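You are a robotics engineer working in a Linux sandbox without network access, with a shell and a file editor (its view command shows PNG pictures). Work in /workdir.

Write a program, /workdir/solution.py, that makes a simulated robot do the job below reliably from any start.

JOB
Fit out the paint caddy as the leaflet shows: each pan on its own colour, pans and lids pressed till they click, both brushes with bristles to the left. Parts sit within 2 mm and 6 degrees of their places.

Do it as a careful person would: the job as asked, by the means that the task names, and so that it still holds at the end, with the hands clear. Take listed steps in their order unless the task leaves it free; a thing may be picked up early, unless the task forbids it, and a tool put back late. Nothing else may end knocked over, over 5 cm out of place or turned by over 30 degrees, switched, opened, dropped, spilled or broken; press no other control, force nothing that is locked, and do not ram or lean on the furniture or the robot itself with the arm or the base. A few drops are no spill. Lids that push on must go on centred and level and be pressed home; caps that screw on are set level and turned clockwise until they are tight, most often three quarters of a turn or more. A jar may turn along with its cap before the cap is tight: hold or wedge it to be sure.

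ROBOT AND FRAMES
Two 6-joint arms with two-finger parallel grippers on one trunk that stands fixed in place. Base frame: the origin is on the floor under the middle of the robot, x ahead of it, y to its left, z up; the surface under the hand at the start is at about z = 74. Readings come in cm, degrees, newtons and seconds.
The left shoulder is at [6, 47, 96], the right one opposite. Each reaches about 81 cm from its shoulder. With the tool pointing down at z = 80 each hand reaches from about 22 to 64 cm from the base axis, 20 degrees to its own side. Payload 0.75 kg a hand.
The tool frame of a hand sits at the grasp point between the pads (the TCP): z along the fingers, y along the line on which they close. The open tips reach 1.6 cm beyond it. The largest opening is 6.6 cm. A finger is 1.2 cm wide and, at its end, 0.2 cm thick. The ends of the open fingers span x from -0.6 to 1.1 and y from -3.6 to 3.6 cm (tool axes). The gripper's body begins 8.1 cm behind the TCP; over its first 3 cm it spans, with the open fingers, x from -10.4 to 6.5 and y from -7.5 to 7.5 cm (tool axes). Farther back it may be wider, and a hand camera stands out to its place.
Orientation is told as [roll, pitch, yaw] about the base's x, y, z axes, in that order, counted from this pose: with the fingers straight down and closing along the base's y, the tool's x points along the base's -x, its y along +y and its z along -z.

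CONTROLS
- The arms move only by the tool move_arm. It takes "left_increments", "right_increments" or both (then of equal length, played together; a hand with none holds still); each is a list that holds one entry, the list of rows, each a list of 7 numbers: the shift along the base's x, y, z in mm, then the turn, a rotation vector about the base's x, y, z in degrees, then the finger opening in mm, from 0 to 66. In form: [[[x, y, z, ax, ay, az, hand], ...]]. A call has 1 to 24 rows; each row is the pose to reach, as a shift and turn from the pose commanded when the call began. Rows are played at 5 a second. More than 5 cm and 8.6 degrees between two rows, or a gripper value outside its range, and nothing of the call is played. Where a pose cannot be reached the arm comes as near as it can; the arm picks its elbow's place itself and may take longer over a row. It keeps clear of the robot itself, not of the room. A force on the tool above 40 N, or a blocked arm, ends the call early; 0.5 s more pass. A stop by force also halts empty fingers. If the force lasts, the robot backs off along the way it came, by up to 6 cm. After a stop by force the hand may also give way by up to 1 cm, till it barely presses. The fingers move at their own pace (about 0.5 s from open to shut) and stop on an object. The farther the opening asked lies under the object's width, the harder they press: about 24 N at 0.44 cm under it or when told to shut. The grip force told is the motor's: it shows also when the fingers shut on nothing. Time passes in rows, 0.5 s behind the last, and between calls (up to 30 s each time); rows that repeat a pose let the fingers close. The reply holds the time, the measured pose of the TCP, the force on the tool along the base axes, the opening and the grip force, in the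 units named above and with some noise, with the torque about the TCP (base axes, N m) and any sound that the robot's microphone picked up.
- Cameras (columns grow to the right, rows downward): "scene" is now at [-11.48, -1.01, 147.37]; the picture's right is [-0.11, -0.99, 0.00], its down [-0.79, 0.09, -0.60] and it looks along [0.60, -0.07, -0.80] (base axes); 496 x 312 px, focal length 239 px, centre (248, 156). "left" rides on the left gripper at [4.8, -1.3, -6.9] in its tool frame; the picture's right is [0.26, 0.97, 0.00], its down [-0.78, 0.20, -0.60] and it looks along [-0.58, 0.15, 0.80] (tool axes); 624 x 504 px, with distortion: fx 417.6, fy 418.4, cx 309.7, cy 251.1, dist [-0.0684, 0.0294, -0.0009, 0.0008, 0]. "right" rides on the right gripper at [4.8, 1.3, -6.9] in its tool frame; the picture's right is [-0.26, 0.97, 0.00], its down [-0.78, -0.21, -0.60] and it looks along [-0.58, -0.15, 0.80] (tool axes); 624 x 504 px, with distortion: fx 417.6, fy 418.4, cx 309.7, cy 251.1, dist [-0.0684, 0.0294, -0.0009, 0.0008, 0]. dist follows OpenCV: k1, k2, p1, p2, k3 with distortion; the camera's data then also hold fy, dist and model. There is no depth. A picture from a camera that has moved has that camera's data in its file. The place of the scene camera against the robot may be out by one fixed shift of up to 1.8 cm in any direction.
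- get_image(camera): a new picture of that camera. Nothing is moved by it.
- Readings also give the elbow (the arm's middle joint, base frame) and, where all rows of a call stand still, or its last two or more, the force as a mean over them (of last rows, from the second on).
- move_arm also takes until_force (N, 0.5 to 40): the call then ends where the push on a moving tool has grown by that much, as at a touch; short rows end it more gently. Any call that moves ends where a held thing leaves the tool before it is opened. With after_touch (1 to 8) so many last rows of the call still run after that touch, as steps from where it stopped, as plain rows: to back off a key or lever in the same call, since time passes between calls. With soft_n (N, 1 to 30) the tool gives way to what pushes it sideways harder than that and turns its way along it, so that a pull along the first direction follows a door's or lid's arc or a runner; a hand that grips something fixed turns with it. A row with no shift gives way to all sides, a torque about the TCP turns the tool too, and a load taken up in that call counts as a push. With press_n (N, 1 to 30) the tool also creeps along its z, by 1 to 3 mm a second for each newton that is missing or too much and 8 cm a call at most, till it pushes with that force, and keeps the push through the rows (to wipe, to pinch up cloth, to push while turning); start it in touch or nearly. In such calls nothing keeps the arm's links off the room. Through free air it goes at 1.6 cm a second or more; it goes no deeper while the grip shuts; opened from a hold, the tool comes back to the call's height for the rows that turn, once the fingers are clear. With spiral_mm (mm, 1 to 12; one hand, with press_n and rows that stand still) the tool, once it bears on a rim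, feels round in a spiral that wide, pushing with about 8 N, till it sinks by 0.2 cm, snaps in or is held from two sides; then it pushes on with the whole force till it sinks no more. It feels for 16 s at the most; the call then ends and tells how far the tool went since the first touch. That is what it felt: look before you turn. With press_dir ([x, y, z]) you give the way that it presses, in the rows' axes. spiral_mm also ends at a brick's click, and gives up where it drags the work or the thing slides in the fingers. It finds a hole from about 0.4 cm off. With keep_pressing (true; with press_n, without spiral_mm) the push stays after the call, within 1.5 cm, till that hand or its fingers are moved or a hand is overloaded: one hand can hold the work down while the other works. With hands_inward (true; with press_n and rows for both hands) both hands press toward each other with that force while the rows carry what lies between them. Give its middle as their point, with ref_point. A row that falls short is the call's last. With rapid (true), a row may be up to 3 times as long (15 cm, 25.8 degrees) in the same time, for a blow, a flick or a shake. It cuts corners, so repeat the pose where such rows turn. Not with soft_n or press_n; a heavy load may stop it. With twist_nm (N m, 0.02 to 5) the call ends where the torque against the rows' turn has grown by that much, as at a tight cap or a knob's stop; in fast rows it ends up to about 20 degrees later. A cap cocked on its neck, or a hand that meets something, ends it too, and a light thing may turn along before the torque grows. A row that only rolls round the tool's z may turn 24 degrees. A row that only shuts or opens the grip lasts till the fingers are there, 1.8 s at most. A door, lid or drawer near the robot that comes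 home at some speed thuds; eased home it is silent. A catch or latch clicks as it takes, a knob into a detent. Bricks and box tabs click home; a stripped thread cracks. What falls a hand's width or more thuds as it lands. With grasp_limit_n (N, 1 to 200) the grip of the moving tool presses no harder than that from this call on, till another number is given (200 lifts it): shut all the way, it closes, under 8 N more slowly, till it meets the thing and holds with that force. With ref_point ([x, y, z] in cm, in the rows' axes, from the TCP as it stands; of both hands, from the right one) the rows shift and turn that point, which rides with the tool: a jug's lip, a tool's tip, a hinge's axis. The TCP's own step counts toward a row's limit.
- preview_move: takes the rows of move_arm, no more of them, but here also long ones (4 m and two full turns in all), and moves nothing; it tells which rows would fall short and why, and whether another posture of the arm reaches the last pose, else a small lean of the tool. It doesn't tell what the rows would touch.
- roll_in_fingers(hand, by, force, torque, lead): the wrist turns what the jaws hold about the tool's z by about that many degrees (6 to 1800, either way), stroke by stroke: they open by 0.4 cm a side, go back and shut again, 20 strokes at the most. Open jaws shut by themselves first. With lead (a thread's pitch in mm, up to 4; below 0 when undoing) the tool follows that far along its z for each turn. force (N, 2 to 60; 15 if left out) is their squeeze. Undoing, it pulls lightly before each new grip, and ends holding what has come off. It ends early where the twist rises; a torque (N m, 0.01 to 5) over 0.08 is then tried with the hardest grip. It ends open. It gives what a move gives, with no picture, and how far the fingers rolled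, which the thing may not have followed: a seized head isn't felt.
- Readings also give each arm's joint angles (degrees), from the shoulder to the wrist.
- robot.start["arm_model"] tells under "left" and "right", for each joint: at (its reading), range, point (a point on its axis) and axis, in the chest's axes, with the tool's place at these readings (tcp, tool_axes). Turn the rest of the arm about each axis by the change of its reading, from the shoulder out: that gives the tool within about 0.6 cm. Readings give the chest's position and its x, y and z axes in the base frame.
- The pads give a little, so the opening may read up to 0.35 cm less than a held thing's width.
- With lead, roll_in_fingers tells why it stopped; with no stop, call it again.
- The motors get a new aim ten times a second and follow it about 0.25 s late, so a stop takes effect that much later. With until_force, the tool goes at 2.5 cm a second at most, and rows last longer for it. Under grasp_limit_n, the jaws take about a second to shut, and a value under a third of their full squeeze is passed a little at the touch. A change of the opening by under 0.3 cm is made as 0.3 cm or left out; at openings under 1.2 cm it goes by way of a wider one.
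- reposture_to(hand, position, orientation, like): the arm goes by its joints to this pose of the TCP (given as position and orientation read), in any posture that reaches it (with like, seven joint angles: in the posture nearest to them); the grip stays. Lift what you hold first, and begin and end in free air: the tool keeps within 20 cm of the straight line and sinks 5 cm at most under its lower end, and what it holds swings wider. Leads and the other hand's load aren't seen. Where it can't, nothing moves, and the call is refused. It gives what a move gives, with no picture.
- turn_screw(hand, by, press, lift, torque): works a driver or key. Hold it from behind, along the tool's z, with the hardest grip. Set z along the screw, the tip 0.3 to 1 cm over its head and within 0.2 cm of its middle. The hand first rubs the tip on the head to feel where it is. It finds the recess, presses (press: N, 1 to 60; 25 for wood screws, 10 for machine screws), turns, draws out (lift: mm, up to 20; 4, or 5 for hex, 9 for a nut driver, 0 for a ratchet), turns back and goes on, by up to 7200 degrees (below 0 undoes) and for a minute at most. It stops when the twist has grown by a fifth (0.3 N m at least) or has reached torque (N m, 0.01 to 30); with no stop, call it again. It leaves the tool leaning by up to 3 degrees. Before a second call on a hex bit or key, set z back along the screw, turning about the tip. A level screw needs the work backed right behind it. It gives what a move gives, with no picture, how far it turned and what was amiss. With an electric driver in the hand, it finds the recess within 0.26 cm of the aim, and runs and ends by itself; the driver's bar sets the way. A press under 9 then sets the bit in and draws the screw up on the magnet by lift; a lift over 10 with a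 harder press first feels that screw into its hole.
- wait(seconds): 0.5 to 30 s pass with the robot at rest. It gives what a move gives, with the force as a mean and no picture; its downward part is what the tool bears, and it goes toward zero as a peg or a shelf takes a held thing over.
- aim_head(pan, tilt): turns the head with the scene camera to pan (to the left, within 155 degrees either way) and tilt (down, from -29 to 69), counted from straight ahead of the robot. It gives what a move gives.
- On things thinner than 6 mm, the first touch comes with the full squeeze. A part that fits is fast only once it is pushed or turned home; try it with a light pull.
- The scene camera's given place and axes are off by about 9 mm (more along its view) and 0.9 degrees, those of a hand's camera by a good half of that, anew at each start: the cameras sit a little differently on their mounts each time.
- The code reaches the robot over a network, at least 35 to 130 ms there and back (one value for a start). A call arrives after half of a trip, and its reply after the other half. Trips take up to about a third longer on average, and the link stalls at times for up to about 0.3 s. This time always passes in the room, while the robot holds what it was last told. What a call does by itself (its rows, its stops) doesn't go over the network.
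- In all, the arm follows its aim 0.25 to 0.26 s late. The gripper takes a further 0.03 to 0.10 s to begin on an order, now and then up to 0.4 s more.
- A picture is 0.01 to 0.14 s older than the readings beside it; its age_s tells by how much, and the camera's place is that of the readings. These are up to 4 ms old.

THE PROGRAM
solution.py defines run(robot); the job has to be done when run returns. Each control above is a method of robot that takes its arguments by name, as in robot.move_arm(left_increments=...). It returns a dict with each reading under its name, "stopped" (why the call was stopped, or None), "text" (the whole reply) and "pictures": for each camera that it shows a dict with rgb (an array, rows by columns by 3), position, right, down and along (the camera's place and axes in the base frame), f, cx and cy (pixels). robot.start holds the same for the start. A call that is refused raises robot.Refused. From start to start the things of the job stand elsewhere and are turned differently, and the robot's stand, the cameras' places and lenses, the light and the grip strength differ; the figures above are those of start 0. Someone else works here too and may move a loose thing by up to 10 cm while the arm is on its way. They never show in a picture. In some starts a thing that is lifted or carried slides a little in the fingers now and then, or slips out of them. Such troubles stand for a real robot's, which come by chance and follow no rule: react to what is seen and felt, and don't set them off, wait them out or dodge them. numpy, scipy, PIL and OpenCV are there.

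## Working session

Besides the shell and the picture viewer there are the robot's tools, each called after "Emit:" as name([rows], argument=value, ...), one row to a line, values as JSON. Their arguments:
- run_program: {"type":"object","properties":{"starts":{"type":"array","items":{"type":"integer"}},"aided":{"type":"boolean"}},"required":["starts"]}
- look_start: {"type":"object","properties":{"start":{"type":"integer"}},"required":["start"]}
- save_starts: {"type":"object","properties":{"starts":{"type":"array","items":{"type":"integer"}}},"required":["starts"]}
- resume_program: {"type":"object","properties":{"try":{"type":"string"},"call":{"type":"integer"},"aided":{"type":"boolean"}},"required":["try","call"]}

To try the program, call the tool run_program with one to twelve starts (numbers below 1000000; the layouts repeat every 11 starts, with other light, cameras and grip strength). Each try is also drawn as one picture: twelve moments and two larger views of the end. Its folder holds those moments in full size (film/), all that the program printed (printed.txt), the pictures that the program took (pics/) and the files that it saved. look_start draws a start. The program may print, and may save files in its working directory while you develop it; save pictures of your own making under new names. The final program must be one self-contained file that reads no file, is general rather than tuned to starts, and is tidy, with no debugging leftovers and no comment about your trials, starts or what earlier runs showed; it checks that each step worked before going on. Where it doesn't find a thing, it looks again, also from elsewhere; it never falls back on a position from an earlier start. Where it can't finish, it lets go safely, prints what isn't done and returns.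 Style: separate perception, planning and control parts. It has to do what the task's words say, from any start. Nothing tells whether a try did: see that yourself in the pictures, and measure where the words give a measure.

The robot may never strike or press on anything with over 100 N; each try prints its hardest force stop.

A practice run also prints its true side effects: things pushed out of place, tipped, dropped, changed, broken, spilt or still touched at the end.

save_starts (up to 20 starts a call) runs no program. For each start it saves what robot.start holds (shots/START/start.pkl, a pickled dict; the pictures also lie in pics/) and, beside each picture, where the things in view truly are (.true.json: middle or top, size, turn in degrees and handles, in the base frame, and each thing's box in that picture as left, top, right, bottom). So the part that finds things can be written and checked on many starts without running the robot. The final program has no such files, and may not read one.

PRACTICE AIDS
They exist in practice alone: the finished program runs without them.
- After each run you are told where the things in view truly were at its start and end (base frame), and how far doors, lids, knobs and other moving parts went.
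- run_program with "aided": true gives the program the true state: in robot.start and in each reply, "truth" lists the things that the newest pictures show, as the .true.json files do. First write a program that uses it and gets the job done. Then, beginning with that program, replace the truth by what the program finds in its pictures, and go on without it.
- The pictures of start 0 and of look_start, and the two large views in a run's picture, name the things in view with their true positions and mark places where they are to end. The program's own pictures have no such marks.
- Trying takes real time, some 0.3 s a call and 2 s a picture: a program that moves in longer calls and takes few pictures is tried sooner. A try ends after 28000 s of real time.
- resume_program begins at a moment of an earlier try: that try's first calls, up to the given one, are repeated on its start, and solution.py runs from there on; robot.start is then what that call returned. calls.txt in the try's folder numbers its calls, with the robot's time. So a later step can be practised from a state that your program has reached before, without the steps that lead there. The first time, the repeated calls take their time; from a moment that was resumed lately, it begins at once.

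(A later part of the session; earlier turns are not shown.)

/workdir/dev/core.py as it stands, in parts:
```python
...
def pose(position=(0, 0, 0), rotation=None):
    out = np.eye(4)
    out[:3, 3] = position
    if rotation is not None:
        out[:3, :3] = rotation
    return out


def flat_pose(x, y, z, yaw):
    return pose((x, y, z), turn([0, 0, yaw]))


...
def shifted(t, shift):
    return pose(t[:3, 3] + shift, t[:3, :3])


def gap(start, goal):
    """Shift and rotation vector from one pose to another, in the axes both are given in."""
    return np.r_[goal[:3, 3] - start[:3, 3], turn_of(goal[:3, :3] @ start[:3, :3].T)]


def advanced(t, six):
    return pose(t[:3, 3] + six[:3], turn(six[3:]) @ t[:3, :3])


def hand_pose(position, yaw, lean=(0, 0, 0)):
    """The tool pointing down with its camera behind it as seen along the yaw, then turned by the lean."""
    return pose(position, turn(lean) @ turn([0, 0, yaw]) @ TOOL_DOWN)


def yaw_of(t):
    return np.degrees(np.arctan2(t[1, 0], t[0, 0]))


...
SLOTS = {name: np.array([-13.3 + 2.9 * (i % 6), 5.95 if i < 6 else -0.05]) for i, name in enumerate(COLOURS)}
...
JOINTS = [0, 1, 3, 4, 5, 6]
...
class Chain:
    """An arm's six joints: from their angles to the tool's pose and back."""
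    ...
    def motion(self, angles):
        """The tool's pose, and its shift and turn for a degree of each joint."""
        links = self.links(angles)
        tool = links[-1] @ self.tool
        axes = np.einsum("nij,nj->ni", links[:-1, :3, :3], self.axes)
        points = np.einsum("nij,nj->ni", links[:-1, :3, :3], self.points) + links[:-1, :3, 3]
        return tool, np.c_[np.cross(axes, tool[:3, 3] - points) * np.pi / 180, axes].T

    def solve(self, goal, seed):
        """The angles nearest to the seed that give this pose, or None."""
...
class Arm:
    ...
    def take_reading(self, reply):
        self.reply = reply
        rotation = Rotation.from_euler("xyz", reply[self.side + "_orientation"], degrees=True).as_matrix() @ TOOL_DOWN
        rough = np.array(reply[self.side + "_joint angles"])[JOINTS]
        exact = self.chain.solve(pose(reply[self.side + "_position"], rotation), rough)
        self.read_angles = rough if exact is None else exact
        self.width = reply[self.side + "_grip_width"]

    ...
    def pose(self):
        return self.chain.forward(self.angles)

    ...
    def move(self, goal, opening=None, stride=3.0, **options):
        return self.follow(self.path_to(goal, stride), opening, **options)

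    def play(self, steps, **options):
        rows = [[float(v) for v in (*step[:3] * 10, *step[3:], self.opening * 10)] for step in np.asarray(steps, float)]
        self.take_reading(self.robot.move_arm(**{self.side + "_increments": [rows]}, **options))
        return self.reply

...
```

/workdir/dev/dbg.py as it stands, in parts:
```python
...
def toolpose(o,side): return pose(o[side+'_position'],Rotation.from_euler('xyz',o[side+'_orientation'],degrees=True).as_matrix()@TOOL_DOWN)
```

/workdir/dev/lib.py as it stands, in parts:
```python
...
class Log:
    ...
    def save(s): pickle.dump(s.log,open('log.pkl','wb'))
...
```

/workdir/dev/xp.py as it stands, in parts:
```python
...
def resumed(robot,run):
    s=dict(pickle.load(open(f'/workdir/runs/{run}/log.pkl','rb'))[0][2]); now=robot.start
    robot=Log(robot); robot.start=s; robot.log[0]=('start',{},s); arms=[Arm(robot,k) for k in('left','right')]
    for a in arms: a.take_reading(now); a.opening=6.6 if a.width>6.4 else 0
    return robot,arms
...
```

```bash
cd /workdir && cut -c1-520 $(ls -d runs/* | tail -1)/printed.txt
```

```text
zero t 98.5 pose [-0.04 -0.38  1.56 -0.39 -0.4   0.2 ] F [-2.6, 4.3, -3.9] w 3.07 None [] 
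zero t 99.3 pose [-0.03 -0.39  1.58 -0.39 -0.4   0.2 ] F [-2.0, 2.9, -2.5] w 3.07 None [] 
zero t 100.2 pose [-0.01 -0.43  1.59 -0.39 -0.4   0.21] F [-1.5, 2.9, -3.1] w 3.07 None [] 
zero t 100.9 pose [-0.   -0.44  1.61 -0.49 -0.41  0.21] F [-2.2, 3.4, -2.3] w 3.07 None [] 
zero t 101.7 pose [-0.   -0.45  1.63 -0.49 -0.41  0.21] F [-2.1, 2.4, -2.8] w 3.07 None [] 
zero t 102.5 pose [ 0.02 -0.44  1.68 -0.49 -0.41  0.21] F [-1.1, 3.6, -2.2] w 3.07 None [] 
zero t 103.3 pose [ 0.02 -0.44  1.7  -0.49 -0.41  0.21] F [-1.8, 5.1, -2.2] w 3.07 None [] 
zero t 104.1 pose [ 0.03 -0.45  1.72 -0.48 -0.41  0.21] F [-2.7, 3.9, -1.8] w 3.07 None [] 
zero10 t 106.7 pose [ 0.03 -0.48  1.77 -0.58 -0.52  0.21] F [-1.5, 3.4, -2.8] w 3.07 None [] 
zero10 t 109.3 pose [ 0.05 -0.5   1.82 -0.58 -0.52  0.22] F [0.3, 2.1, -1.7] w 3.07 None [] 
zero10 t 111.9 pose [ 0.08 -0.52  1.84 -0.67 -0.53  0.22] F [-0.3, 1.5, -2.0] w 3.07 None [] 
wait t 113.5 pose [ 0.09 -0.53  1.86 -0.67 -0.53  0.22] F [-0.3, 0.7, -1.3] w 3.07 None [] 
wait t 115.1 pose [ 0.09 -0.54  1.88 -0.67 -0.53  0.22] F [-0.8, -0.2, -0.8] w 3.07 None [] 
wait t 116.7 pose [ 0.1  -0.55  1.91 -0.67 -0.53  0.23] F [-0.8, 0.2, -2.2] w 3.07 None [] 
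above (0.25, 0) t 119.6 pose [ 0.54 -0.42  1.04 -0.63 -0.82 -0.01] F [6.1, -11.1, -3.8] w 3.07 None [] [([30.7, -1.7, 77.1], 5.0, 1, [76.3, 77.9]), ([43.9, -6.1, 75.6], 5.0, 0, [74.0, 77.1])]
spiral t 138.2 pose [ 0.57 -1.02  0.52 -2.45 -2.05 -0.38] F [-2.3, 8.0, 7.7] w 3.07 None ['the left tool went since the first touch: [-0.24, -0.07, -0.03]'] [([30.7, -2.4, 76.6], 5.0, 2, [75.8, 77.4]), ([43.9, -6.1, 75.6], 5.0, 0, [74.0, 77.2])]
above (-0.25, 0) t 141.2 pose [-0.75  0.05  0.39  0.56  0.4  -0.57] F [4.0, -8.6, -1.5] w 3.07 None [] [([29.3, -1.3, 76.6], 5.0, 3, [75.7, 77.4]), ([43.9, -6.1, 75.6], 5.0, 0, [74.0, 77.1])]
spiral t 158.8 pose [-1.04 -0.01  0.29 -0.62 -0.58 -2.51] F [-4.4, 6.6, 7.4] w 3.07 None ['the left tool went since the first touch: [-0.3, -0.05, -0.12]'] [([29.0, -1.3, 76.6], 2.0, 10, [75.6, 77.5]), ([43.8, -6.1, 75.6], 5.0, 0, [74.0, 77.2])]
above (0, 0.25) t 161.6 pose [-0.09  0.57  0.33  1.06  0.26  0.22] F [-2.1, 7.5, 19.6] w 3.07 None [] [([29.9, -0.7, 76.7], 5.0, 11, [75.7, 77.7]), ([43.8, -6.1, 75.6], 5.0, 0, [74.0, 77.2])]
spiral t 178.3 pose [ 0.04  0.55  0.31  2.07  0.71 -0.46] F [-7.8, 13.8, 6.4] w 3.07 None ['the left tool went since the first touch: [0.14, -0.02, -0.02]'] [([30.1, -0.7, 76.7], 5.0, 12, [75.6, 77.7]), ([43.8, -6.1, 75.6], 5.0, 0, [74.0, 77.1])]
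above (0.2, -0.2) t 181.8 pose [ 0.18 -0.11  0.9   0.02 -0.45  0.17] F [5.6, -10.6, -4.8] w 3.07 None [] [([30.3, -1.4, 77.2], 5.0, 10, [76.3, 78.2]), ([43.8, -6.1, 75.6], 5.0, 0, [74.0, 77.1])]
spiral t 200.4 pose [ 0.03  0.14 -0.15 -0.15 -0.55 -0.8 ] F [-11.9, 19.4, 11.9] w 3.07 None ['the left tool went since the first touch: [-0.31, 0.7, -0.5]'] [([30.1, -1.1, 76.2], 4.0, 10, [75.3, 77.2]), ([43.7, -6.0, 75.6], 5.0, 0, [74.0, 77.2])]
above (-0.2, -0.2) t 203.5 pose [-0.04  0.17  0.46  0.88  0.13  0.05] F [-1.5, 1.9, -2.4] w 3.07 None [] [([30.0, -1.1, 76.8], 5.0, 11, [75.8, 77.8]), ([43.8, -6.0, 75.6], 5.0, 0, [74.0, 77.1])]
spiral t 213.9 pose [-0.01 -0.07 -0.13  0.87  0.32 -0.15] F [2.3, -4.6, 4.0] w 3.07 stopped in row 5 (left hand): it sank and bears again, or is held from two sides; the commanded pose is now the measured one ['the left tool went since the first touch: [-0.08, 0.03, -0.38]', 'stopped in row 5 (left hand): it sank and bears again, or is held from two sides; the commanded pose is now the measured one'] [([30.0, -1.3, 76.3], 5.0, 11, [75.3, 77.2]), ([43.7, -6.1, 75.6], 5.0, 0, [74.0, 77.1])]
```

```bash
cd /workdir && cat > tmp/an7.py <<'E'
import sys; sys.path.insert(0,'/workdir/dev')
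from dbg import *
log=pickle.load(open('runs/006_start0/log.pkl','rb'))
K=Chain(log[0][2],'right')
i0=[i for i,l in enumerate(log) if l[0]=='get_image'][0]
QC=[];QR=[];TAU=[]
for n,kw,o in log[i0+1:]:
    _,p,R=o['cmd']; q=np.array(o['right_joint angles'])[JOINTS]
    QC.append(K.solve(pose(p,R),q)); qr=K.solve(toolpose(o,'right'),q); QR.append(qr)
    J=K.motion(qr)[1].copy(); J[:3]*=180/np.pi/100
    TAU.append(J.T@np.r_[o['right_wrist_force'],o['right_ft_torque']])
QC,QR,TAU=map(np.array,(QC,QR,TAU)); D=QC-QR
im=np.full((1260,1600,3),255,np.uint8)
for j in range(6):
    a,b=np.polyfit(D[:,j],TAU[:,j],1); print(j,a,b,np.corrcoef(D[:,j],TAU[:,j])[0,1],np.std(TAU[:,j]),np.std(D[:,j]))
    for A,col in((D[:,j],(0,0,0)),(-TAU[:,j],(0,0,255))):
        pts=np.c_[np.arange(len(A))*15+10,105+210*j-(A-A.mean())/A.std()*50].astype(np.int32)
        cv2.polylines(im,[pts],False,col,1,cv2.LINE_AA)
        for p in pts: cv2.circle(im,tuple(p),2,col,-1)
cv2.imwrite('tmp/a.png',im)
E
python3 tmp/an7.py
```

```text
0 -0.6518224883207959 0.2102153339083786 -0.45851811591674824 0.23573269811505096 0.16582384703868813
1 -0.9453491478194299 0.42064994215590945 -0.5652961740503116 1.2081597446141035 0.7224506235048804
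2 -4.501983266412285 -3.029763810631456 -0.8410543145715008 2.1576202115171585 0.4030836368588571
3 -0.13415292419599045 -0.09299664724367239 -0.21426581803034483 0.10034721733545854 0.16027215760156682
4 2.2828001670896114 -0.5076946616390979 0.38857241788562413 1.3299428312610844 0.22637947422775268
5 0.0339223878585315 -0.02368260825551012 0.17891923290631315 0.0306253560810366 0.161529466626969
```

View /workdir/tmp/a.png

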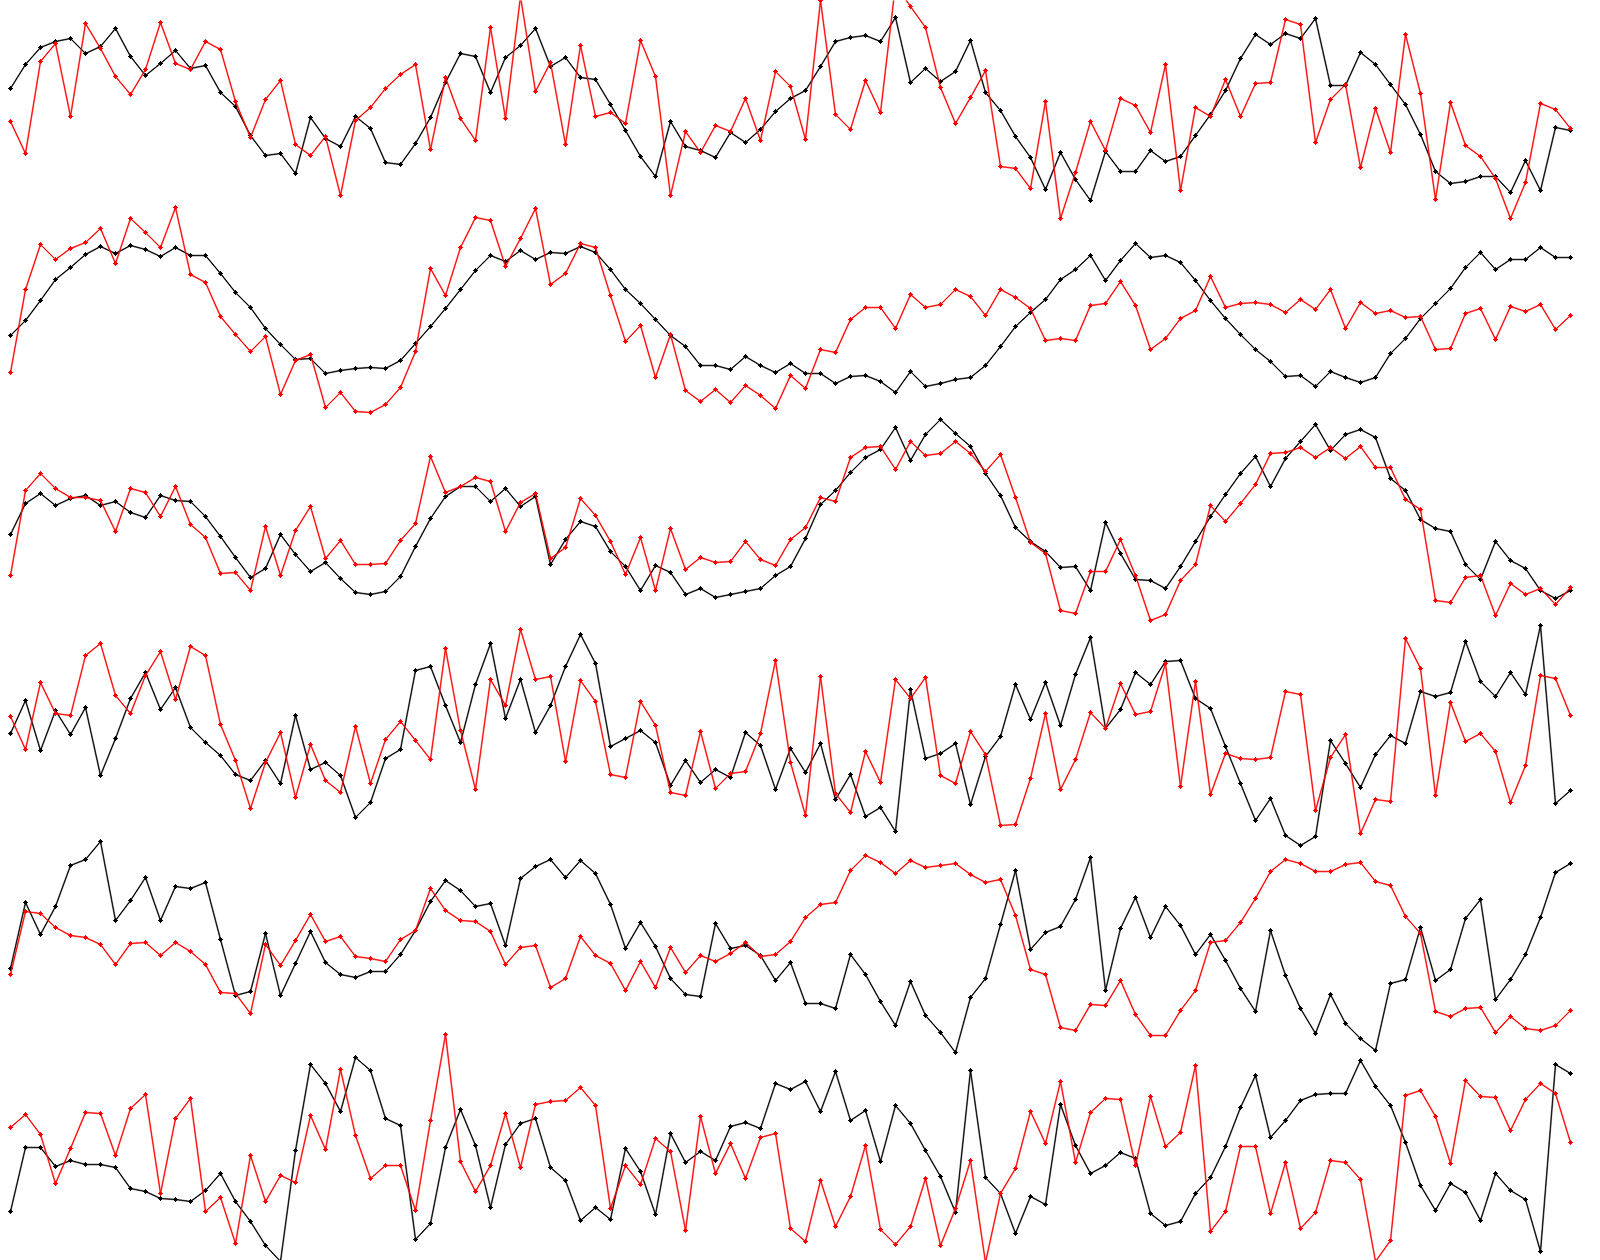

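```bash
cd /workdir && cat >> tmp/an7.py <<'E'
W=np.array([o['right_wrist_force']+o['right_ft_torque'] for n,kw,o in log[i0+1:]])
X=np.c_[D,np.ones(len(D))]; B=np.linalg.lstsq(X,W,rcond=None)[0]; print(B); print((W-X@B).std(0),W.std(0))
J=K.motion(QR[0])[1].copy(); J[:3]*=180/np.pi/100
print(J.T@B[:6].T); print(J[:3].T@B[:6,:3].T)
E
python3 tmp/an7.py | tail -22
cat > solution.py <<'E'
import sys; sys.path.insert(0,'/workdir/dev')
from xp import *
def run(robot):
    robot,(L,A)=resumed(robot,'009_start9')
    try:
        L.offsets,L.mount,C=pickle.load(open('/workdir/runs/009_start9/cal.pkl','rb'))
        S=C@flat_pose(*SLOTS['white'],-.5,0); G=hand_pose(S[:3,3]+[0.65,0.13,2.55],yaw_of(S)-180)
        L.move(shifted(G,[0,0,2.5])); L.take_reading(robot.wait(seconds=30)); q0=L.read_angles
        def pr(tag): print(tag,L.read_angles-q0,gap(G,L.pose)[:3],L.reply['left_wrist_force'],L.reply['left_ft_torque'])
        for i in range(2): L.take_reading(robot.wait(seconds=10)); pr('wait')
        for d in (0.0001,0.01,0.03,0.1,0.2):
            for i in range(8): L.play([[0,0,d*(-1)**i,0,0,0]]); pr(d)
        for i in range(6): L.play([[0,0,.1,0,0,0],[0,0,0,0,0,0]]); pr('there and back')
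        for i in range(6): L.play([[0,0,.1,0,0,0]]+[[0,0,0,0,0,0]]*8); pr('there and back, rest')
    finally: robot.save()
E
```

```text
4 2.2828001670896114 -0.5076946616390979 0.38857241788562413 1.3299428312610844 0.22637947422775268
5 0.0339223878585315 -0.02368260825551012 0.17891923290631315 0.0306253560810366 0.161529466626969
[[ 7.12  4.85  1.05  0.13  0.05 -0.04]
 [-6.3  -5.92  3.45  0.07 -0.16  0.01]
 [ 6.3   5.92  2.47 -0.   -0.04 -0.  ]
 [ 4.7   4.64  1.16 -0.27  0.28  0.02]
 [ 8.47  7.43  0.51  0.   -0.06  0.03]
 [-1.07 -0.32 -0.13 -0.1  -0.05  0.05]
 [ 6.36  6.39  0.78 -0.2   0.22  0.  ]]
[1.75 1.64 0.74 0.12 0.13 0.03] [5.23 4.79 2.7  0.13 0.16 0.03]
[[-0.66  0.01  0.    0.1  -0.15  0.28]
 [-1.43 -0.85 -2.08 -0.83 -1.47  0.2 ]
 [-3.2   1.85 -3.6  -2.14 -3.98  0.41]
 [-0.08 -0.07 -0.01  0.03 -0.09 -0.03]
 [-1.75  1.58 -1.75 -0.92 -2.3   0.24]
 [ 0.04 -0.01  0.   -0.02 -0.03 -0.04]]
[[-0.62 -0.    0.    0.08 -0.17  0.23]
 [-1.38 -0.69 -2.05 -1.23 -1.42  0.16]
 [-3.15  2.01 -3.56 -2.53 -3.93  0.37]
 [-0.22 -0.01  0.02  0.04 -0.05  0.09]
 [-1.7   1.74 -1.72 -1.31 -2.25  0.2 ]
 [-0.    0.   -0.   -0.   -0.    0.  ]]
```

Emit:
resume_program(try="009_start9", call=74)

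```text
start 9: the program ran to its end; ended at 202 s after 56 calls; force stops 0; side effects: pc white is still touched; picture: runs/012_start9/film.png
truly, at the start (base frame, cm): paint caddy middle [43.9, -6.1, 75.6], turned 5.0 degrees; steel water cup middle [41.8, -47.2, 75.8], turned -104.0 degrees; china mixing dish middle [34.3, -41.7, 74.9], turned 108.0 degrees; pocket brush middle [64.4, -33.0, 76.0], turned 156.0 degrees; steel water cup middle [51.6, -33.1, 75.8], turned -165.0 degrees; china mixing dish middle [31.5, -28.7, 74.9], turned -88.0 degrees; pocket brush middle [68.5, -34.7, 76.0], turned 156.0 degrees; white paint pan middle [45.9, 39.9, 74.8], turned 176.0 degrees; yellow paint pan middle [29.8, 27.1, 74.8], turned -109.0 degrees; orange paint pan middle [55.6, 22.0, 74.8], turned 152.0 degrees; red paint pan middle [43.7, 9.3, 74.8], turned 23.0 degrees; pink paint pan middle [52.6, 40.2, 74.8], turned -37.0 degrees; purple paint pan middle [49.2, 15.7, 74.8], turned 163.0 degrees; blue paint pan middle [40.2, 16.8, 74.8], turned 0.0 degrees; teal paint pan middle [66.6, 32.6, 74.8], turned 106.0 degrees; green paint pan middle [43.4, 27.2, 74.8], turned 5.0 degrees
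truly, at the end (base frame, cm): paint caddy middle [43.9, -6.1, 75.6], turned 5.0 degrees; steel water cup middle [41.8, -47.2, 75.8], turned -104.0 degrees; china mixing dish middle [34.3, -41.7, 74.9], turned 108.0 degrees; pocket brush middle [64.4, -33.0, 76.0], turned 156.0 degrees; steel water cup middle [51.6, -33.1, 75.8], turned -165.0 degrees; china mixing dish middle [31.5, -28.7, 74.9], turned -88.0 degrees; pocket brush middle [68.5, -34.7, 76.0], turned 156.0 degrees; white paint pan middle [30.4, -1.9, 79.3], turned 5.0 degrees; yellow paint pan middle [29.8, 27.1, 74.8], turned -109.0 degrees; red paint pan middle [43.7, 9.3, 74.8], turned 23.0 degrees; blue paint pan middle [40.2, 16.8, 74.8], turned 0.0 degrees; teal paint pan middle [66.6, 32.6, 74.8], turned 106.0 degrees; green paint pan middle [43.4, 27.2, 74.8], turned 5.0 degrees; gold paint pan middle [62.1, 18.8, 74.8], turned -154.0 degrees; black paint pan middle [39.7, 33.4, 74.8], turned -42.0 degrees; water cup lid middle [29.4, -21.8, 74.6], turned 80.0 degrees
.09] [-0.1, 0.8, -1.9] [-0.21, -0.16, 0.03]
0.1 [-0.05 -0.37  0.09 -0.02  0.06 -0.13] [ 0.23 -0.57  3.09] [3.6, -6.7, -0.8] [0.22, 0.13, 0.02]
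0.1 [-0.05 -0.37  0.09 -0.02  0.06 -0.13] [ 0.23 -0.57  3.09] [0.5, -1.2, -0.7] [-0.05, -0.02, -0.01]
0.1 [-0.05 -0.38  0.09 -0.02  0.07 -0.13] [ 0.23 -0.57  3.1 ] [0.2, -0.9, -0.8] [-0.09, -0.01, 0.01]
0.2 [-0.07 -0.42  0.12  0.03  0.21 -0.18] [ 0.22 -0.52  3.12] [-3.6, 6.3, -1.1] [-0.23, -0.1, -0.02]
0.2 [-0.07 -0.41  0.08  0.03  0.24 -0.17] [ 0.22 -0.53  3.13] [0.6, 0.5, -0.2] [0.17, 0.12, 0.03]
0.2 [-0.08 -0.39  0.06  0.03  0.25 -0.18] [ 0.23 -0.53  3.13] [2.3, -5.2, -1.5] [0.04, 0.02, 0.05]
0.2 [-0.09 -0.4   0.06  0.07  0.16 -0.2 ] [ 0.23 -0.56  3.13] [3.7, -7.0, -0.3] [0.23, 0.08, 0.02]
0.2 [-0.06 -0.45  0.16 -0.03  0.07 -0.14] [ 0.23 -0.55  3.13] [-0.8, 0.1, -1.7] [-0.19, -0.1, 0.0]
0.2 [-0.06 -0.43  0.09 -0.03  0.12 -0.14] [ 0.24 -0.56  3.14] [4.5, -7.2, 0.4] [0.19, 0.17, 0.03]
0.2 [-0.06 -0.43  0.09 -0.03  0.12 -0.14] [ 0.24 -0.56  3.14] [3.1, -5.9, -3.0] [-0.08, -0.01, -0.02]
0.2 [-0.07 -0.45  0.13 -0.03  0.1  -0.15] [ 0.24 -0.55  3.14] [3.5, -6.5, -0.8] [0.2, 0.08, 0.0]
there and back [-0.07 -0.44  0.14 -0.03  0.08 -0.15] [ 0.24 -0.55  3.13] [4.3, -6.4, -1.1] [0.24, 0.13, 0.01]
there and back [-0.06 -0.47  0.2  -0.02  0.05 -0.14] [ 0.23 -0.54  3.13] [3.1, -6.0, -1.4] [0.05, 0.04, -0.01]
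there and back [-0.06 -0.47  0.2  -0.02  0.05 -0.14] [ 0.23 -0.54  3.13] [1.0, -2.4, -1.1] [0.13, 0.06, -0.03]
there and back [-0.07 -0.47  0.17 -0.03  0.08 -0.15] [ 0.24 -0.54  3.14] [-0.9, 1.5, -0.3] [0.01, 0.01, -0.01]
there and back [-0.07 -0.45  0.13 -0.03  0.11 -0.15] [ 0.24 -0.55  3.15] [0.5, 1.5, -0.8] [0.01, -0.03, -0.03]
there and back [-0.07 -0.45  0.13 -0.03  0.11 -0.15] [ 0.24 -0.55  3.15] [-0.6, 2.2, -1.4] [0.01, -0.02, 0.02]
there and back, rest [-0.07 -0.53  0.23  0.01 -0.01 -0.17] [ 0.24 -0.56  3.17] [-0.4, 1.9, -0.8] [-0.01, 0.01, 0.0]
there and back, rest [-0.06 -0.52  0.21  0.01 -0.   -0.15] [ 0.23 -0.57  3.17] [0.5, -0.4, 0.8] [0.01, 0.0, 0.03]
there and back, rest [-0.06 -0.5   0.14  0.01  0.05 -0.16] [ 0.24 -0.58  3.19] [-1.3, 2.8, -0.1] [-0.09, -0.04, 0.04]
there and back, rest [-0.06 -0.5   0.14  0.01  0.05 -0.16] [ 0.24 -0.58  3.19] [2.2, -4.0, 0.8] [0.13, 0.08, 0.01]
there and back, rest [-0.07 -0.51  0.18  0.01  0.02 -0.16] [ 0.24 -0.57  3.18] [2.3, -3.9, -0.8] [0.17, 0.04, 0.01]
there and back, rest [-0.07 -0.51  0.18  0.01  0.02 -0.16] [ 0.24 -0.57  3.18] [0.7, -3.3, -0.5] [0.06, 0.02, -0.01]
```

```bash
cd /workdir && cut -c1-220 $(ls -d runs/* | tail -1)/printed.txt
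```

```text
wait [-0.02 -0.1  -0.07  0.04  0.08 -0.02] [ 0.19 -0.6   2.91] [1.2, -2.7, -1.2] [0.0, 0.01, 0.02]
wait [-0.01 -0.19 -0.04  0.08  0.05 -0.02] [ 0.18 -0.63  2.98] [0.6, -2.7, -1.6] [-0.01, 0.02, 0.0]
0.0001 [ 0.03 -0.23  0.01 -0.02 -0.01  0.04] [ 0.18 -0.63  2.99] [1.0, -2.3, -1.6] [0.01, 0.0, 0.0]
0.0001 [ 0.02 -0.21 -0.01 -0.02  0.    0.03] [ 0.19 -0.63  2.99] [0.8, -1.5, -1.3] [-0.02, 0.03, 0.02]
0.0001 [ 0.02 -0.22 -0.02 -0.02  0.02  0.03] [ 0.19 -0.63  3.  ] [1.8, -1.4, -0.8] [-0.02, -0.02, -0.01]
0.0001 [ 0.02 -0.22 -0.02 -0.02  0.02  0.03] [ 0.19 -0.63  3.  ] [1.0, -1.1, -0.6] [-0.03, 0.02, -0.02]
0.0001 [ 0.02 -0.23 -0.02 -0.02  0.03  0.03] [ 0.19 -0.63  3.01] [0.9, -1.9, -0.7] [0.02, -0.01, 0.01]
0.0001 [ 0.02 -0.23 -0.02 -0.02  0.03  0.03] [ 0.19 -0.63  3.01] [1.6, -1.3, -1.1] [0.0, 0.02, 0.03]
0.0001 [ 0.02 -0.24 -0.02 -0.02  0.04  0.03] [ 0.19 -0.63  3.02] [1.0, -1.4, -1.3] [0.0, -0.02, 0.03]
0.0001 [ 0.02 -0.24 -0.02 -0.02  0.04  0.03] [ 0.19 -0.63  3.02] [0.6, -1.3, -0.8] [0.02, 0.02, 0.02]
0.01 [ 0.02 -0.24 -0.02 -0.02  0.04  0.03] [ 0.19 -0.63  3.02] [3.4, -4.9, -0.2] [0.0, 0.02, 0.03]
0.01 [ 0.02 -0.24 -0.02 -0.02  0.04  0.03] [ 0.19 -0.63  3.02] [2.2, -5.7, -1.7] [0.06, 0.07, 0.04]
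0.01 [ 0.03 -0.25 -0.   -0.02  0.03  0.04] [ 0.18 -0.63  3.02] [3.1, -5.4, -1.3] [0.03, 0.02, -0.01]
0.01 [ 0.02 -0.25 -0.03 -0.02  0.06 -0.06] [ 0.19 -0.63  3.03] [-0.5, -1.0, -0.8] [-0.01, -0.07, 0.02]
0.01 [ 0.02 -0.25 -0.03 -0.02  0.06 -0.06] [ 0.19 -0.63  3.03] [0.0, -1.9, -1.0] [-0.05, -0.04, 0.03]
0.01 [ 0.01 -0.24 -0.01 -0.02  0.03 -0.08] [ 0.2  -0.62  3.01] [0.5, -1.6, -1.0] [-0.06, -0.02, 0.0]
0.01 [ 0.01 -0.24 -0.01 -0.02  0.03 -0.08] [ 0.2  -0.62  3.01] [-0.6, -2.0, -1.1] [-0.07, -0.02, 0.02]
0.01 [-0.   -0.24 -0.03 -0.02  0.05 -0.09] [ 0.21 -0.62  3.02] [1.2, -0.4, -1.7] [-0.08, -0.01, 0.0]
0.03 [-0.   -0.24 -0.03 -0.02  0.05 -0.09] [ 0.21 -0.62  3.02] [-0.8, -1.1, -1.1] [-0.11, -0.02, 0.03]
0.03 [-0.01 -0.3   0.07  0.02 -0.08 -0.11] [ 0.21 -0.63  3.03] [-0.1, 0.4, -1.3] [-0.12, -0.06, 0.01]
0.03 [-0.02 -0.29  0.05  0.02 -0.07 -0.12] [ 0.22 -0.63  3.03] [1.1, 0.3, -1.8] [-0.08, -0.02, 0.04]
0.03 [-0.02 -0.3   0.04  0.02 -0.06 -0.12] [ 0.22 -0.63  3.04] [0.2, -0.4, -0.6] [-0.12, -0.04, -0.01]
0.03 [-0.02 -0.31  0.04  0.02 -0.05 -0.12] [ 0.22 -0.63  3.05] [-0.3, -0.1, -1.2] [-0.05, -0.05, 0.03]
0.03 [-0.03 -0.29  0.02  0.02 -0.04 -0.13] [ 0.23 -0.63  3.05] [-0.1, -0.5, -2.3] [-0.09, -0.04, 0.01]
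0.03 [-0.04 -0.32  0.05  0.02 -0.04 -0.13] [ 0.23 -0.62  3.06] [2.6, -3.7, -1.2] [-0.08, -0.03, 0.02]
0.03 [-0.04 -0.32  0.05  0.02 -0.04 -0.13] [ 0.23 -0.62  3.06] [2.3, -3.4, -1.4] [-0.06, -0.02, 0.02]
0.1 [-0.04 -0.32  0.05  0.02 -0.04 -0.13] [ 0.23 -0.62  3.06] [2.2, -3.9, -1.5] [-0.13, -0.13, 0.0]
0.1 [-0.05 -0.4   0.16  0.02 -0.08 -0.15] [ 0.23 -0.59  3.08] [3.3, -5.3, -1.4] [0.01, 0.04, 0.03]
0.1 [-0.05 -0.4   0.16  0.02 -0.08 -0.15] [ 0.23 -0.59  3.08] [2.6, -4.1, -0.6] [-0.13, -0.04, 0.03]
0.1 [-0.04 -0.33  0.02 -0.02  0.09 -0.12] [ 0.23 -0.59  3.08] [2.6, -4.5, -0.9] [0.03, 0.02, -0.01]
0.1 [-0.04 -0.35  0.05 -0.02  0.08 -0.12] [ 0.23 -0.58  3.09] [-0.1, 0.8, -1.9] [-0.21, -0.16, 0.03]
0.1 [-0.05 -0.37  0.09 -0.02  0.06 -0.13] [ 0.23 -0.57  3.09] [3.6, -6.7, -0.8] [0.22, 0.13, 0.02]
0.1 [-0.05 -0.37  0.09 -0.02  0.06 -0.13] [ 0.23 -0.57  3.09] [0.5, -1.2, -0.7] [-0.05, -0.02, -0.01]
0.1 [-0.05 -0.38  0.09 -0.02  0.07 -0.13] [ 0.23 -0.57  3.1 ] [0.2, -0.9, -0.8] [-0.09, -0.01, 0.01]
0.2 [-0.07 -0.42  0.12  0.03  0.21 -0.18] [ 0.22 -0.52  3.12] [-3.6, 6.3, -1.1] [-0.23, -0.1, -0.02]
0.2 [-0.07 -0.41  0.08  0.03  0.24 -0.17] [ 0.22 -0.53  3.13] [0.6, 0.5, -0.2] [0.17, 0.12, 0.03]
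0.2 [-0.08 -0.39  0.06  0.03  0.25 -0.18] [ 0.23 -0.53  3.13] [2.3, -5.2, -1.5] [0.04, 0.02, 0.05]
0.2 [-0.09 -0.4   0.06  0.07  0.16 -0.2 ] [ 0.23 -0.56  3.13] [3.7, -7.0, -0.3] [0.23, 0.08, 0.02]
0.2 [-0.06 -0.45  0.16 -0.03  0.07 -0.14] [ 0.23 -0.55  3.13] [-0.8, 0.1, -1.7] [-0.19, -0.1, 0.0]
0.2 [-0.06 -0.43  0.09 -0.03  0.12 -0.14] [ 0.24 -0.56  3.14] [4.5, -7.2, 0.4] [0.19, 0.17, 0.03]
0.2 [-0.06 -0.43  0.09 -0.03  0.12 -0.14] [ 0.24 -0.56  3.14] [3.1, -5.9, -3.0] [-0.08, -0.01, -0.02]
0.2 [-0.07 -0.45  0.13 -0.03  0.1  -0.15] [ 0.24 -0.55  3.14] [3.5, -6.5, -0.8] [0.2, 0.08, 0.0]
there and back [-0.07 -0.44  0.14 -0.03  0.08 -0.15] [ 0.24 -0.55  3.13] [4.3, -6.4, -1.1] [0.24, 0.13, 0.01]
there and back [-0.06 -0.47  0.2  -0.02  0.05 -0.14] [ 0.23 -0.54  3.13] [3.1, -6.0, -1.4] [0.05, 0.04, -0.01]
there and back [-0.06 -0.47  0.2  -0.02  0.05 -0.14] [ 0.23 -0.54  3.13] [1.0, -2.4, -1.1] [0.13, 0.06, -0.03]
there and back [-0.07 -0.47  0.17 -0.03  0.08 -0.15] [ 0.24 -0.54  3.14] [-0.9, 1.5, -0.3] [0.01, 0.01, -0.01]
there and back [-0.07 -0.45  0.13 -0.03  0.11 -0.15] [ 0.24 -0.55  3.15] [0.5, 1.5, -0.8] [0.01, -0.03, -0.03]
there and back [-0.07 -0.45  0.13 -0.03  0.11 -0.15] [ 0.24 -0.55  3.15] [-0.6, 2.2, -1.4] [0.01, -0.02, 0.02]
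there and back, rest [-0.07 -0.53  0.23  0.01 -0.01 -0.17] [ 0.24 -0.56  3.17] [-0.4, 1.9, -0.8] [-0.01, 0.01, 0.0]
there and back, rest [-0.06 -0.52  0.21  0.01 -0.   -0.15] [ 0.23 -0.57  3.17] [0.5, -0.4, 0.8] [0.01, 0.0, 0.03]
there and back, rest [-0.06 -0.5   0.14  0.01  0.05 -0.16] [ 0.24 -0.58  3.19] [-1.3, 2.8, -0.1] [-0.09, -0.04, 0.04]
there and back, rest [-0.06 -0.5   0.14  0.01  0.05 -0.16] [ 0.24 -0.58  3.19] [2.2, -4.0, 0.8] [0.13, 0.08, 0.01]
there and back, rest [-0.07 -0.51  0.18  0.01  0.02 -0.16] [ 0.24 -0.57  3.18] [2.3, -3.9, -0.8] [0.17, 0.04, 0.01]
there and back, rest [-0.07 -0.51  0.18  0.01  0.02 -0.16] [ 0.24 -0.57  3.18] [0.7, -3.3, -0.5] [0.06, 0.02, -0.01]
```

```bash
cd /workdir && cat > tmp/an8.py <<'E'
import sys; sys.path.insert(0,'/workdir/dev')
from dbg import *
log=pickle.load(open('runs/008_start9/log.pkl','rb'))
for side in('left','right'):
    K=Chain(log[0][2],side); X=[];Y=[]; prev=toolpose(log[0][2],side); pq=None
    for n,kw,o in log[1:]:
        if n!='move_arm' or o['cmd'][0]!=side: continue
        rows=np.array(kw[side+'_increments'][0]); _,p,R=o['cmd']; q=np.array(o[side+'_joint angles'])[JOINTS]
        end=pose(p,R); qc=K.solve(end,q); qr=K.solve(toolpose(o,side),q)
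        if len(rows)>3:
            r=rows[-2]; b=K.solve(advanced(prev,np.r_[r[:3]/10,r[3:6]]),qc)
            v=qc-b
            if np.abs(v).max()>.5: X.append(np.r_[v,qr]); Y.append(qc-qr)
        prev=end
    X=np.array(X);Y=np.array(Y); print(side)
    for x,y in zip(X,Y): print(x[:6],x[6:].round(),y)
    S=np.c_[np.tanh(X[:,:6]*10),np.ones(len(X))]
    B=np.linalg.lstsq(S,Y,rcond=None)[0]; print(B,(Y-S@B).std(0))
E
python3 tmp/an8.py
```

```text
left
[-0.05  0.88 -0.17  0.04 -0.76 -5.34] [ 50.  24.  76.   1.  81. -40.] [ 0.31  0.2  -0.19 -1.21 -1.16  0.23]
[ 0.04  0.01 -0.06 -0.12  0.04  5.34] [51. 23. 77. -2. 79. 51.] [ 0.06  0.74 -0.83 -0.07  0.33  0.13]
[-0.83 -0.63  5.84 -0.06 -5.24 -5.83] [ 46.  11. 120.   0.  49.  16.] [-0.04 -0.06 -0.28 -0.59 -0.48  0.19]
[ 2.79  3.02 -6.77 -0.04  3.73  2.83] [59. 21. 97.  0. 61. 29.] [ 0.19  1.19 -1.77 -0.66  0.75  0.82]
[-0.14 -0.46  1.52 -1.57 -2.89 -3.67] [ 60.  18. 108. -14.  41.  -5.] [ 0.33 -0.81  0.21 -2.12 -0.64  1.9 ]
[-0.42  2.23 -5.31  0.86  3.98 -6.33] [ 58.  26.  88.  -9.  56. -32.] [ 0.44  0.27 -0.55 -1.44 -0.39  1.38]
[ 1.46  0.16  1.51 -4.48 -2.15 11.02] [ 72.  20. 117. -23.  20.  70.] [-0.07  0.87 -0.62  0.65  0.26 -0.67]
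[ -0.19   4.84 -10.27   1.11   7.28   3.14] [ 73.  47.  55. -10.  73.  97.] [-0.38  0.95 -2.3   0.98  1.17 -0.42]
[-1.88  1.54 -2.11  1.07  1.29 -6.98] [58. 52. 51.  0. 73. 47.] [-0.01  1.18 -2.34  0.1   1.08 -0.4 ]
[ 3.61 -1.51  1.3  -1.69  0.83  2.85] [ 82.  32.  78. -11.  65.  65.] [-0.06 -0.74 -0.85 -0.19  0.89  0.05]
[-2.88  2.12 -4.75  2.25  5.8  -5.84] [62. 36. 62. 10. 88. 21.] [ 0.32  0.76 -1.35 -0.23  0.61 -0.27]
[-0.13 -3.16  6.57 -1.08 -6.56 -3.21] [ 62.   8. 116.   2.  41.  -6.] [ 0.75 -0.61  0.12 -2.09 -0.65  2.02]
[ 0.23  1.73 -2.37 -0.9  -0.31  6.28] [62. 40. 81. 10. 31. 87.] [-0.19  1.03 -2.13  1.36  0.74 -1.22]
[ 1.12 -1.    0.42 -1.31  2.04 -3.2 ] [70. 23. 89.  2. 63. 31.] [ 0.31 -0.7  -0.45 -0.57  0.33  0.16]
[-0.18  4.03 -6.74 -1.06  3.35  4.44] [ 69.  51.  50. -12.  76.  82.] [-0.34  1.2  -2.97  0.61  1.48 -0.31]
[ -2.04  -1.37   2.29   5.58   0.81 -12.1 ] [ 51.  11. 120.  28.  31. -41.] [ 0.55 -0.73 -0.02 -1.79 -0.8   1.93]
[ -0.55   7.67 -14.83  -2.14   8.25  -3.62] [ 43.  52.  44.   4.  78. -63.] [ 0.23 -0.18 -0.26 -1.18 -1.15 -0.04]
[ 1.67 -1.77  2.93 -1.66 -2.01  7.67] [55. 22. 97.  0. 43.  3.] [ 0.56 -0.9  -0.23 -1.91 -0.4   2.24]
[-0.62  2.66 -4.97  0.19  2.88 -5.46] [  40.   52.   47.   14.   67. -113.] [ 0.15 -1.13  2.    0.15 -3.3  -0.46]
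[ 1.01  0.44 -0.86 -0.66  1.33  6.63] [57. 44. 63. -3. 59. -4.] [ 0.42  0.59 -1.51 -1.31  0.36  1.38]
[ 0.43  0.96 -1.8   0.88  1.23  5.5 ] [69. 58. 35. -1. 87. 96.] [-0.37  0.78 -1.87  1.16  0.67 -0.41]
[-0.42 -1.03  2.24 -0.44 -2.24 -5.13] [ 65.  41.  72. -12.  58.  19.] [ 0.27 -0.88 -0.91 -1.12  0.28  0.54]
[-0.99 -0.22  0.65  2.43 -0.68 -8.19] [ 55.  32.  92.   1.  35. -79.] [ 0.17 -1.34  0.78 -1.03 -2.33  0.9 ]
[ 0.31 -0.12 -0.3   1.15  1.79  4.89] [64. 29. 88. -1. 62. -1.] [ 0.36 -0.89 -1.22 -0.64  0.21  1.03]
[ -5.17  -1.02   1.33   4.58  -1.   -11.68] [ 37.  15. 108.  14.  46. -58.] [ 0.73 -0.89  0.59 -0.82 -2.04  0.86]
[  1.03   7.44 -13.48  -1.65   7.67  -2.01] [ 42.  42.  63.   6.  71. -63.] [ 0.56 -0.39  0.59 -1.18 -1.71  0.5 ]
[ 3.36  2.24 -2.77 -1.38  2.37  3.57] [ 63.  47.  60.  -5.  75. -40.] [ 0.32  0.02 -0.32 -1.48 -0.76  1.37]
[ 0.47  0.51 -0.89 -0.32  0.09  6.  ] [70. 52. 52. -6. 71. 66.] [-0.03  1.02 -2.41  0.33  1.18  0.13]
[-5.95 -3.83  1.69  0.16  2.71 -5.52] [ 33. -17. 121.   1.  75.  33.] [-0.66  0.2   0.5  -0.18 -0.48 -0.63]
[[ 0.16 -0.23  0.42 -0.1  -0.34  0.07]
 [-0.18  0.71 -0.02  0.63  0.03 -0.71]
 [-0.2   0.24  0.3   0.41  0.11 -0.4 ]
 [-0.05 -0.01  0.16  0.33 -0.24 -0.15]
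 [-0.09  0.06 -0.09  0.04  0.32 -0.07]
 [-0.23  0.39 -0.81  0.53  0.79 -0.11]
 [ 0.17 -0.04 -0.65 -0.51 -0.27  0.48]] [0.27 0.49 0.79 0.72 0.86 0.78]
right
[-2.08  3.65 -1.45  0.34  4.97 -6.86] [  23.   15.  125.   89.   57. -134.] [ 0.23  0.59 -0.2   1.57 -0.84 -1.64]
[-0.55  0.71 -1.51 -1.35  4.12  3.77] [ 26. -16. 119.   2.  77.  24.] [ 0.37  1.04 -0.43 -1.01 -0.43  1.01]
[-0.08  1.44 -0.22  2.92 -1.6  -8.1 ] [ 41.   2. 128.  10.  29. -89.] [ 0.36  0.67  0.39 -0.58 -3.45  0.84]
[ 1.02  1.05 -1.84  0.89  1.25  5.78] [ 81.  15. 105. -10.  54.  80.] [ 0.02  0.93 -1.16  0.42  0.23  0.01]
[-1.04  3.77 -6.68  0.93  2.9   3.39] [ 72.  37.  67.  -3.  69. 101.] [-0.31  0.67 -1.44  0.86  0.4  -0.07]
[-3.17  1.56  0.46  2.05 -0.91 -1.17] [60. 41. 74.  5. 63. 97.] [-0.2   0.98 -0.83  0.97  0.22 -0.81]
[ 0.19 -1.03 -2.11  0.37  4.98 -3.93] [60. 36. 67.  7. 82. 80.] [ 0.12 -1.08 -0.99  0.63  0.4  -0.31]
[-1.18 -1.11  2.07  0.25 -1.87 -6.56] [50. 20. 96.  4. 60.  6.] [ 0.3  -0.64 -0.29 -0.88 -0.37  0.6 ]
[-1.89  1.77  0.37  1.66  0.48 -8.29] [ 30.  14. 109.  17.  50. -85.] [ 0.36  0.31  0.82 -0.28 -2.05  0.15]
[ 2.34  1.33 -2.5  -1.17  2.76  7.92] [ 53.  18.  99.  -0.  59. -12.] [ 0.42  0.88 -1.04 -1.45 -0.26  1.37]
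[-0.46  3.63 -5.91 -0.17  2.16 -5.63] [ 46.  51.  53.  -3.  73. -74.] [ 0.16 -0.18  0.1  -0.95 -1.45  0.29]
[-2.26 -5.2   6.83  5.66 -2.88 -9.23] [  37.   12.  111.   16.   40. -111.] [ 0.15 -1.31  1.4   0.47 -2.95 -0.55]
[-0.3   5.05 -6.82 -0.53  4.73  4.62] [ 36.  36.  83.  11.  59. -85.] [ 0.01  0.06 -0.06 -0.68 -1.69  0.39]
[ 1.75 -1.02  1.38 -0.44 -1.83  7.23] [ 52.  19. 108.  20.  36.  -9.] [ 0.57 -0.87 -0.1  -1.5  -0.76  1.55]
[ 2.11  0.52 -1.31 -2.36  1.84  9.1 ] [ 82.  16. 108. -21.  34. 122.] [-0.54  0.74 -1.29  1.82  0.04 -2.13]
[-1.2   0.96 -1.26  0.47  2.09 -6.49] [ 61.  21. 103.  16.  44.  13.] [ 0.27  0.95 -1.43 -0.93  0.41  0.87]
[-0.22  0.88 -1.01 -1.72  0.94 -4.48] [ 54.  35.  85.   2.  66. -45.] [ 0.22  0.27 -0.39 -1.31 -1.21  0.56]
[-0.27 -3.85  1.32 -2.1   2.37  4.58] [ 53.  17.  94.  -7.  73. -26.] [ 0.33 -1.04  0.69 -1.28 -0.87  1.24]
[ 0.78  0.89  0.23 -1.92 -2.33  7.35] [ 59.  26. 104.  -6.  33.  61.] [ 0.32  1.14 -0.75 -0.79 -0.02  0.69]
[-1.14  0.34 -1.14  0.04  1.11 -6.3 ] [ 30.  26.  92.  10.  51. -88.] [ 0.35 -0.22  0.6  -0.83 -2.25  0.33]
[  1.    -1.39   7.16  17.09  -5.5  -18.56] [  34.   15.  125.   44.   22. -128.] [ 0.38 -0.85  1.12  4.88 -2.62 -4.19]
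[ 3.36  4.61 -8.48 -4.17  7.36  8.24] [ 57.  32.  94.  -8.  40. -49.] [ 0.46  0.36 -0.34 -2.32 -1.34  2.33]
[ 0.27  0.15 -0.44  1.18  0.46  5.13] [69. 39. 76.  0. 67. 65.] [ 0.15  1.12 -2.05  0.17  0.95  0.34]
[-1.16  0.53 -1.05  0.52  0.5  -6.82] [ 54.  41.  70.   5.  67. -17.] [ 0.33  0.42 -0.82 -0.84 -0.51  0.47]
[-0.79  1.84 -3.63  0.1   2.17 -5.63] [ 43.  57.  40.   8.  86. -93.] [ 0.25 -1.12  1.77 -0.4  -2.74 -0.05]
[-0.87 -1.47  1.37 -0.26 -0.89 -6.18] [  39.   49.   48.    4.   82. -123.] [ 0.01 -3.4   3.36  0.01 -3.63 -0.58]
[ 1.62 -1.23  1.58 -0.68  1.44  6.62] [ 54.  25.  84.  -9.  78. -57.] [ 0.53 -1.6   1.06 -1.25 -1.45  1.25]
[-0.92  0.92 -0.5   0.33 -1.44  3.86] [ 46.  31.  82.  -5.  66. -27.] [ 0.23  0.49 -0.6  -1.13 -0.81  1.06]
[-1.68 -3.33  2.1   0.35  1.18  3.59] [ 33. -18. 123.  -1.  73.  34.] [-0.07  0.02  0.75  0.01 -0.54  0.29]
[[ 0.05  0.14 -0.35  0.5   0.27 -0.37]
 [-0.02  0.97 -0.43 -0.05  0.23  0.01]
 [ 0.01  0.17  0.27  0.17  0.08 -0.15]
 [-0.05  0.37 -0.4   0.61  0.45 -0.31]
 [-0.01  0.02 -0.02 -0.02  0.34  0.01]
 [-0.06  0.35 -0.38 -0.29  0.54  0.49]
 [ 0.23 -0.35  0.1  -0.11 -1.18  0.09]] [0.23 0.52 0.76 1.12 0.95 1.05]
```

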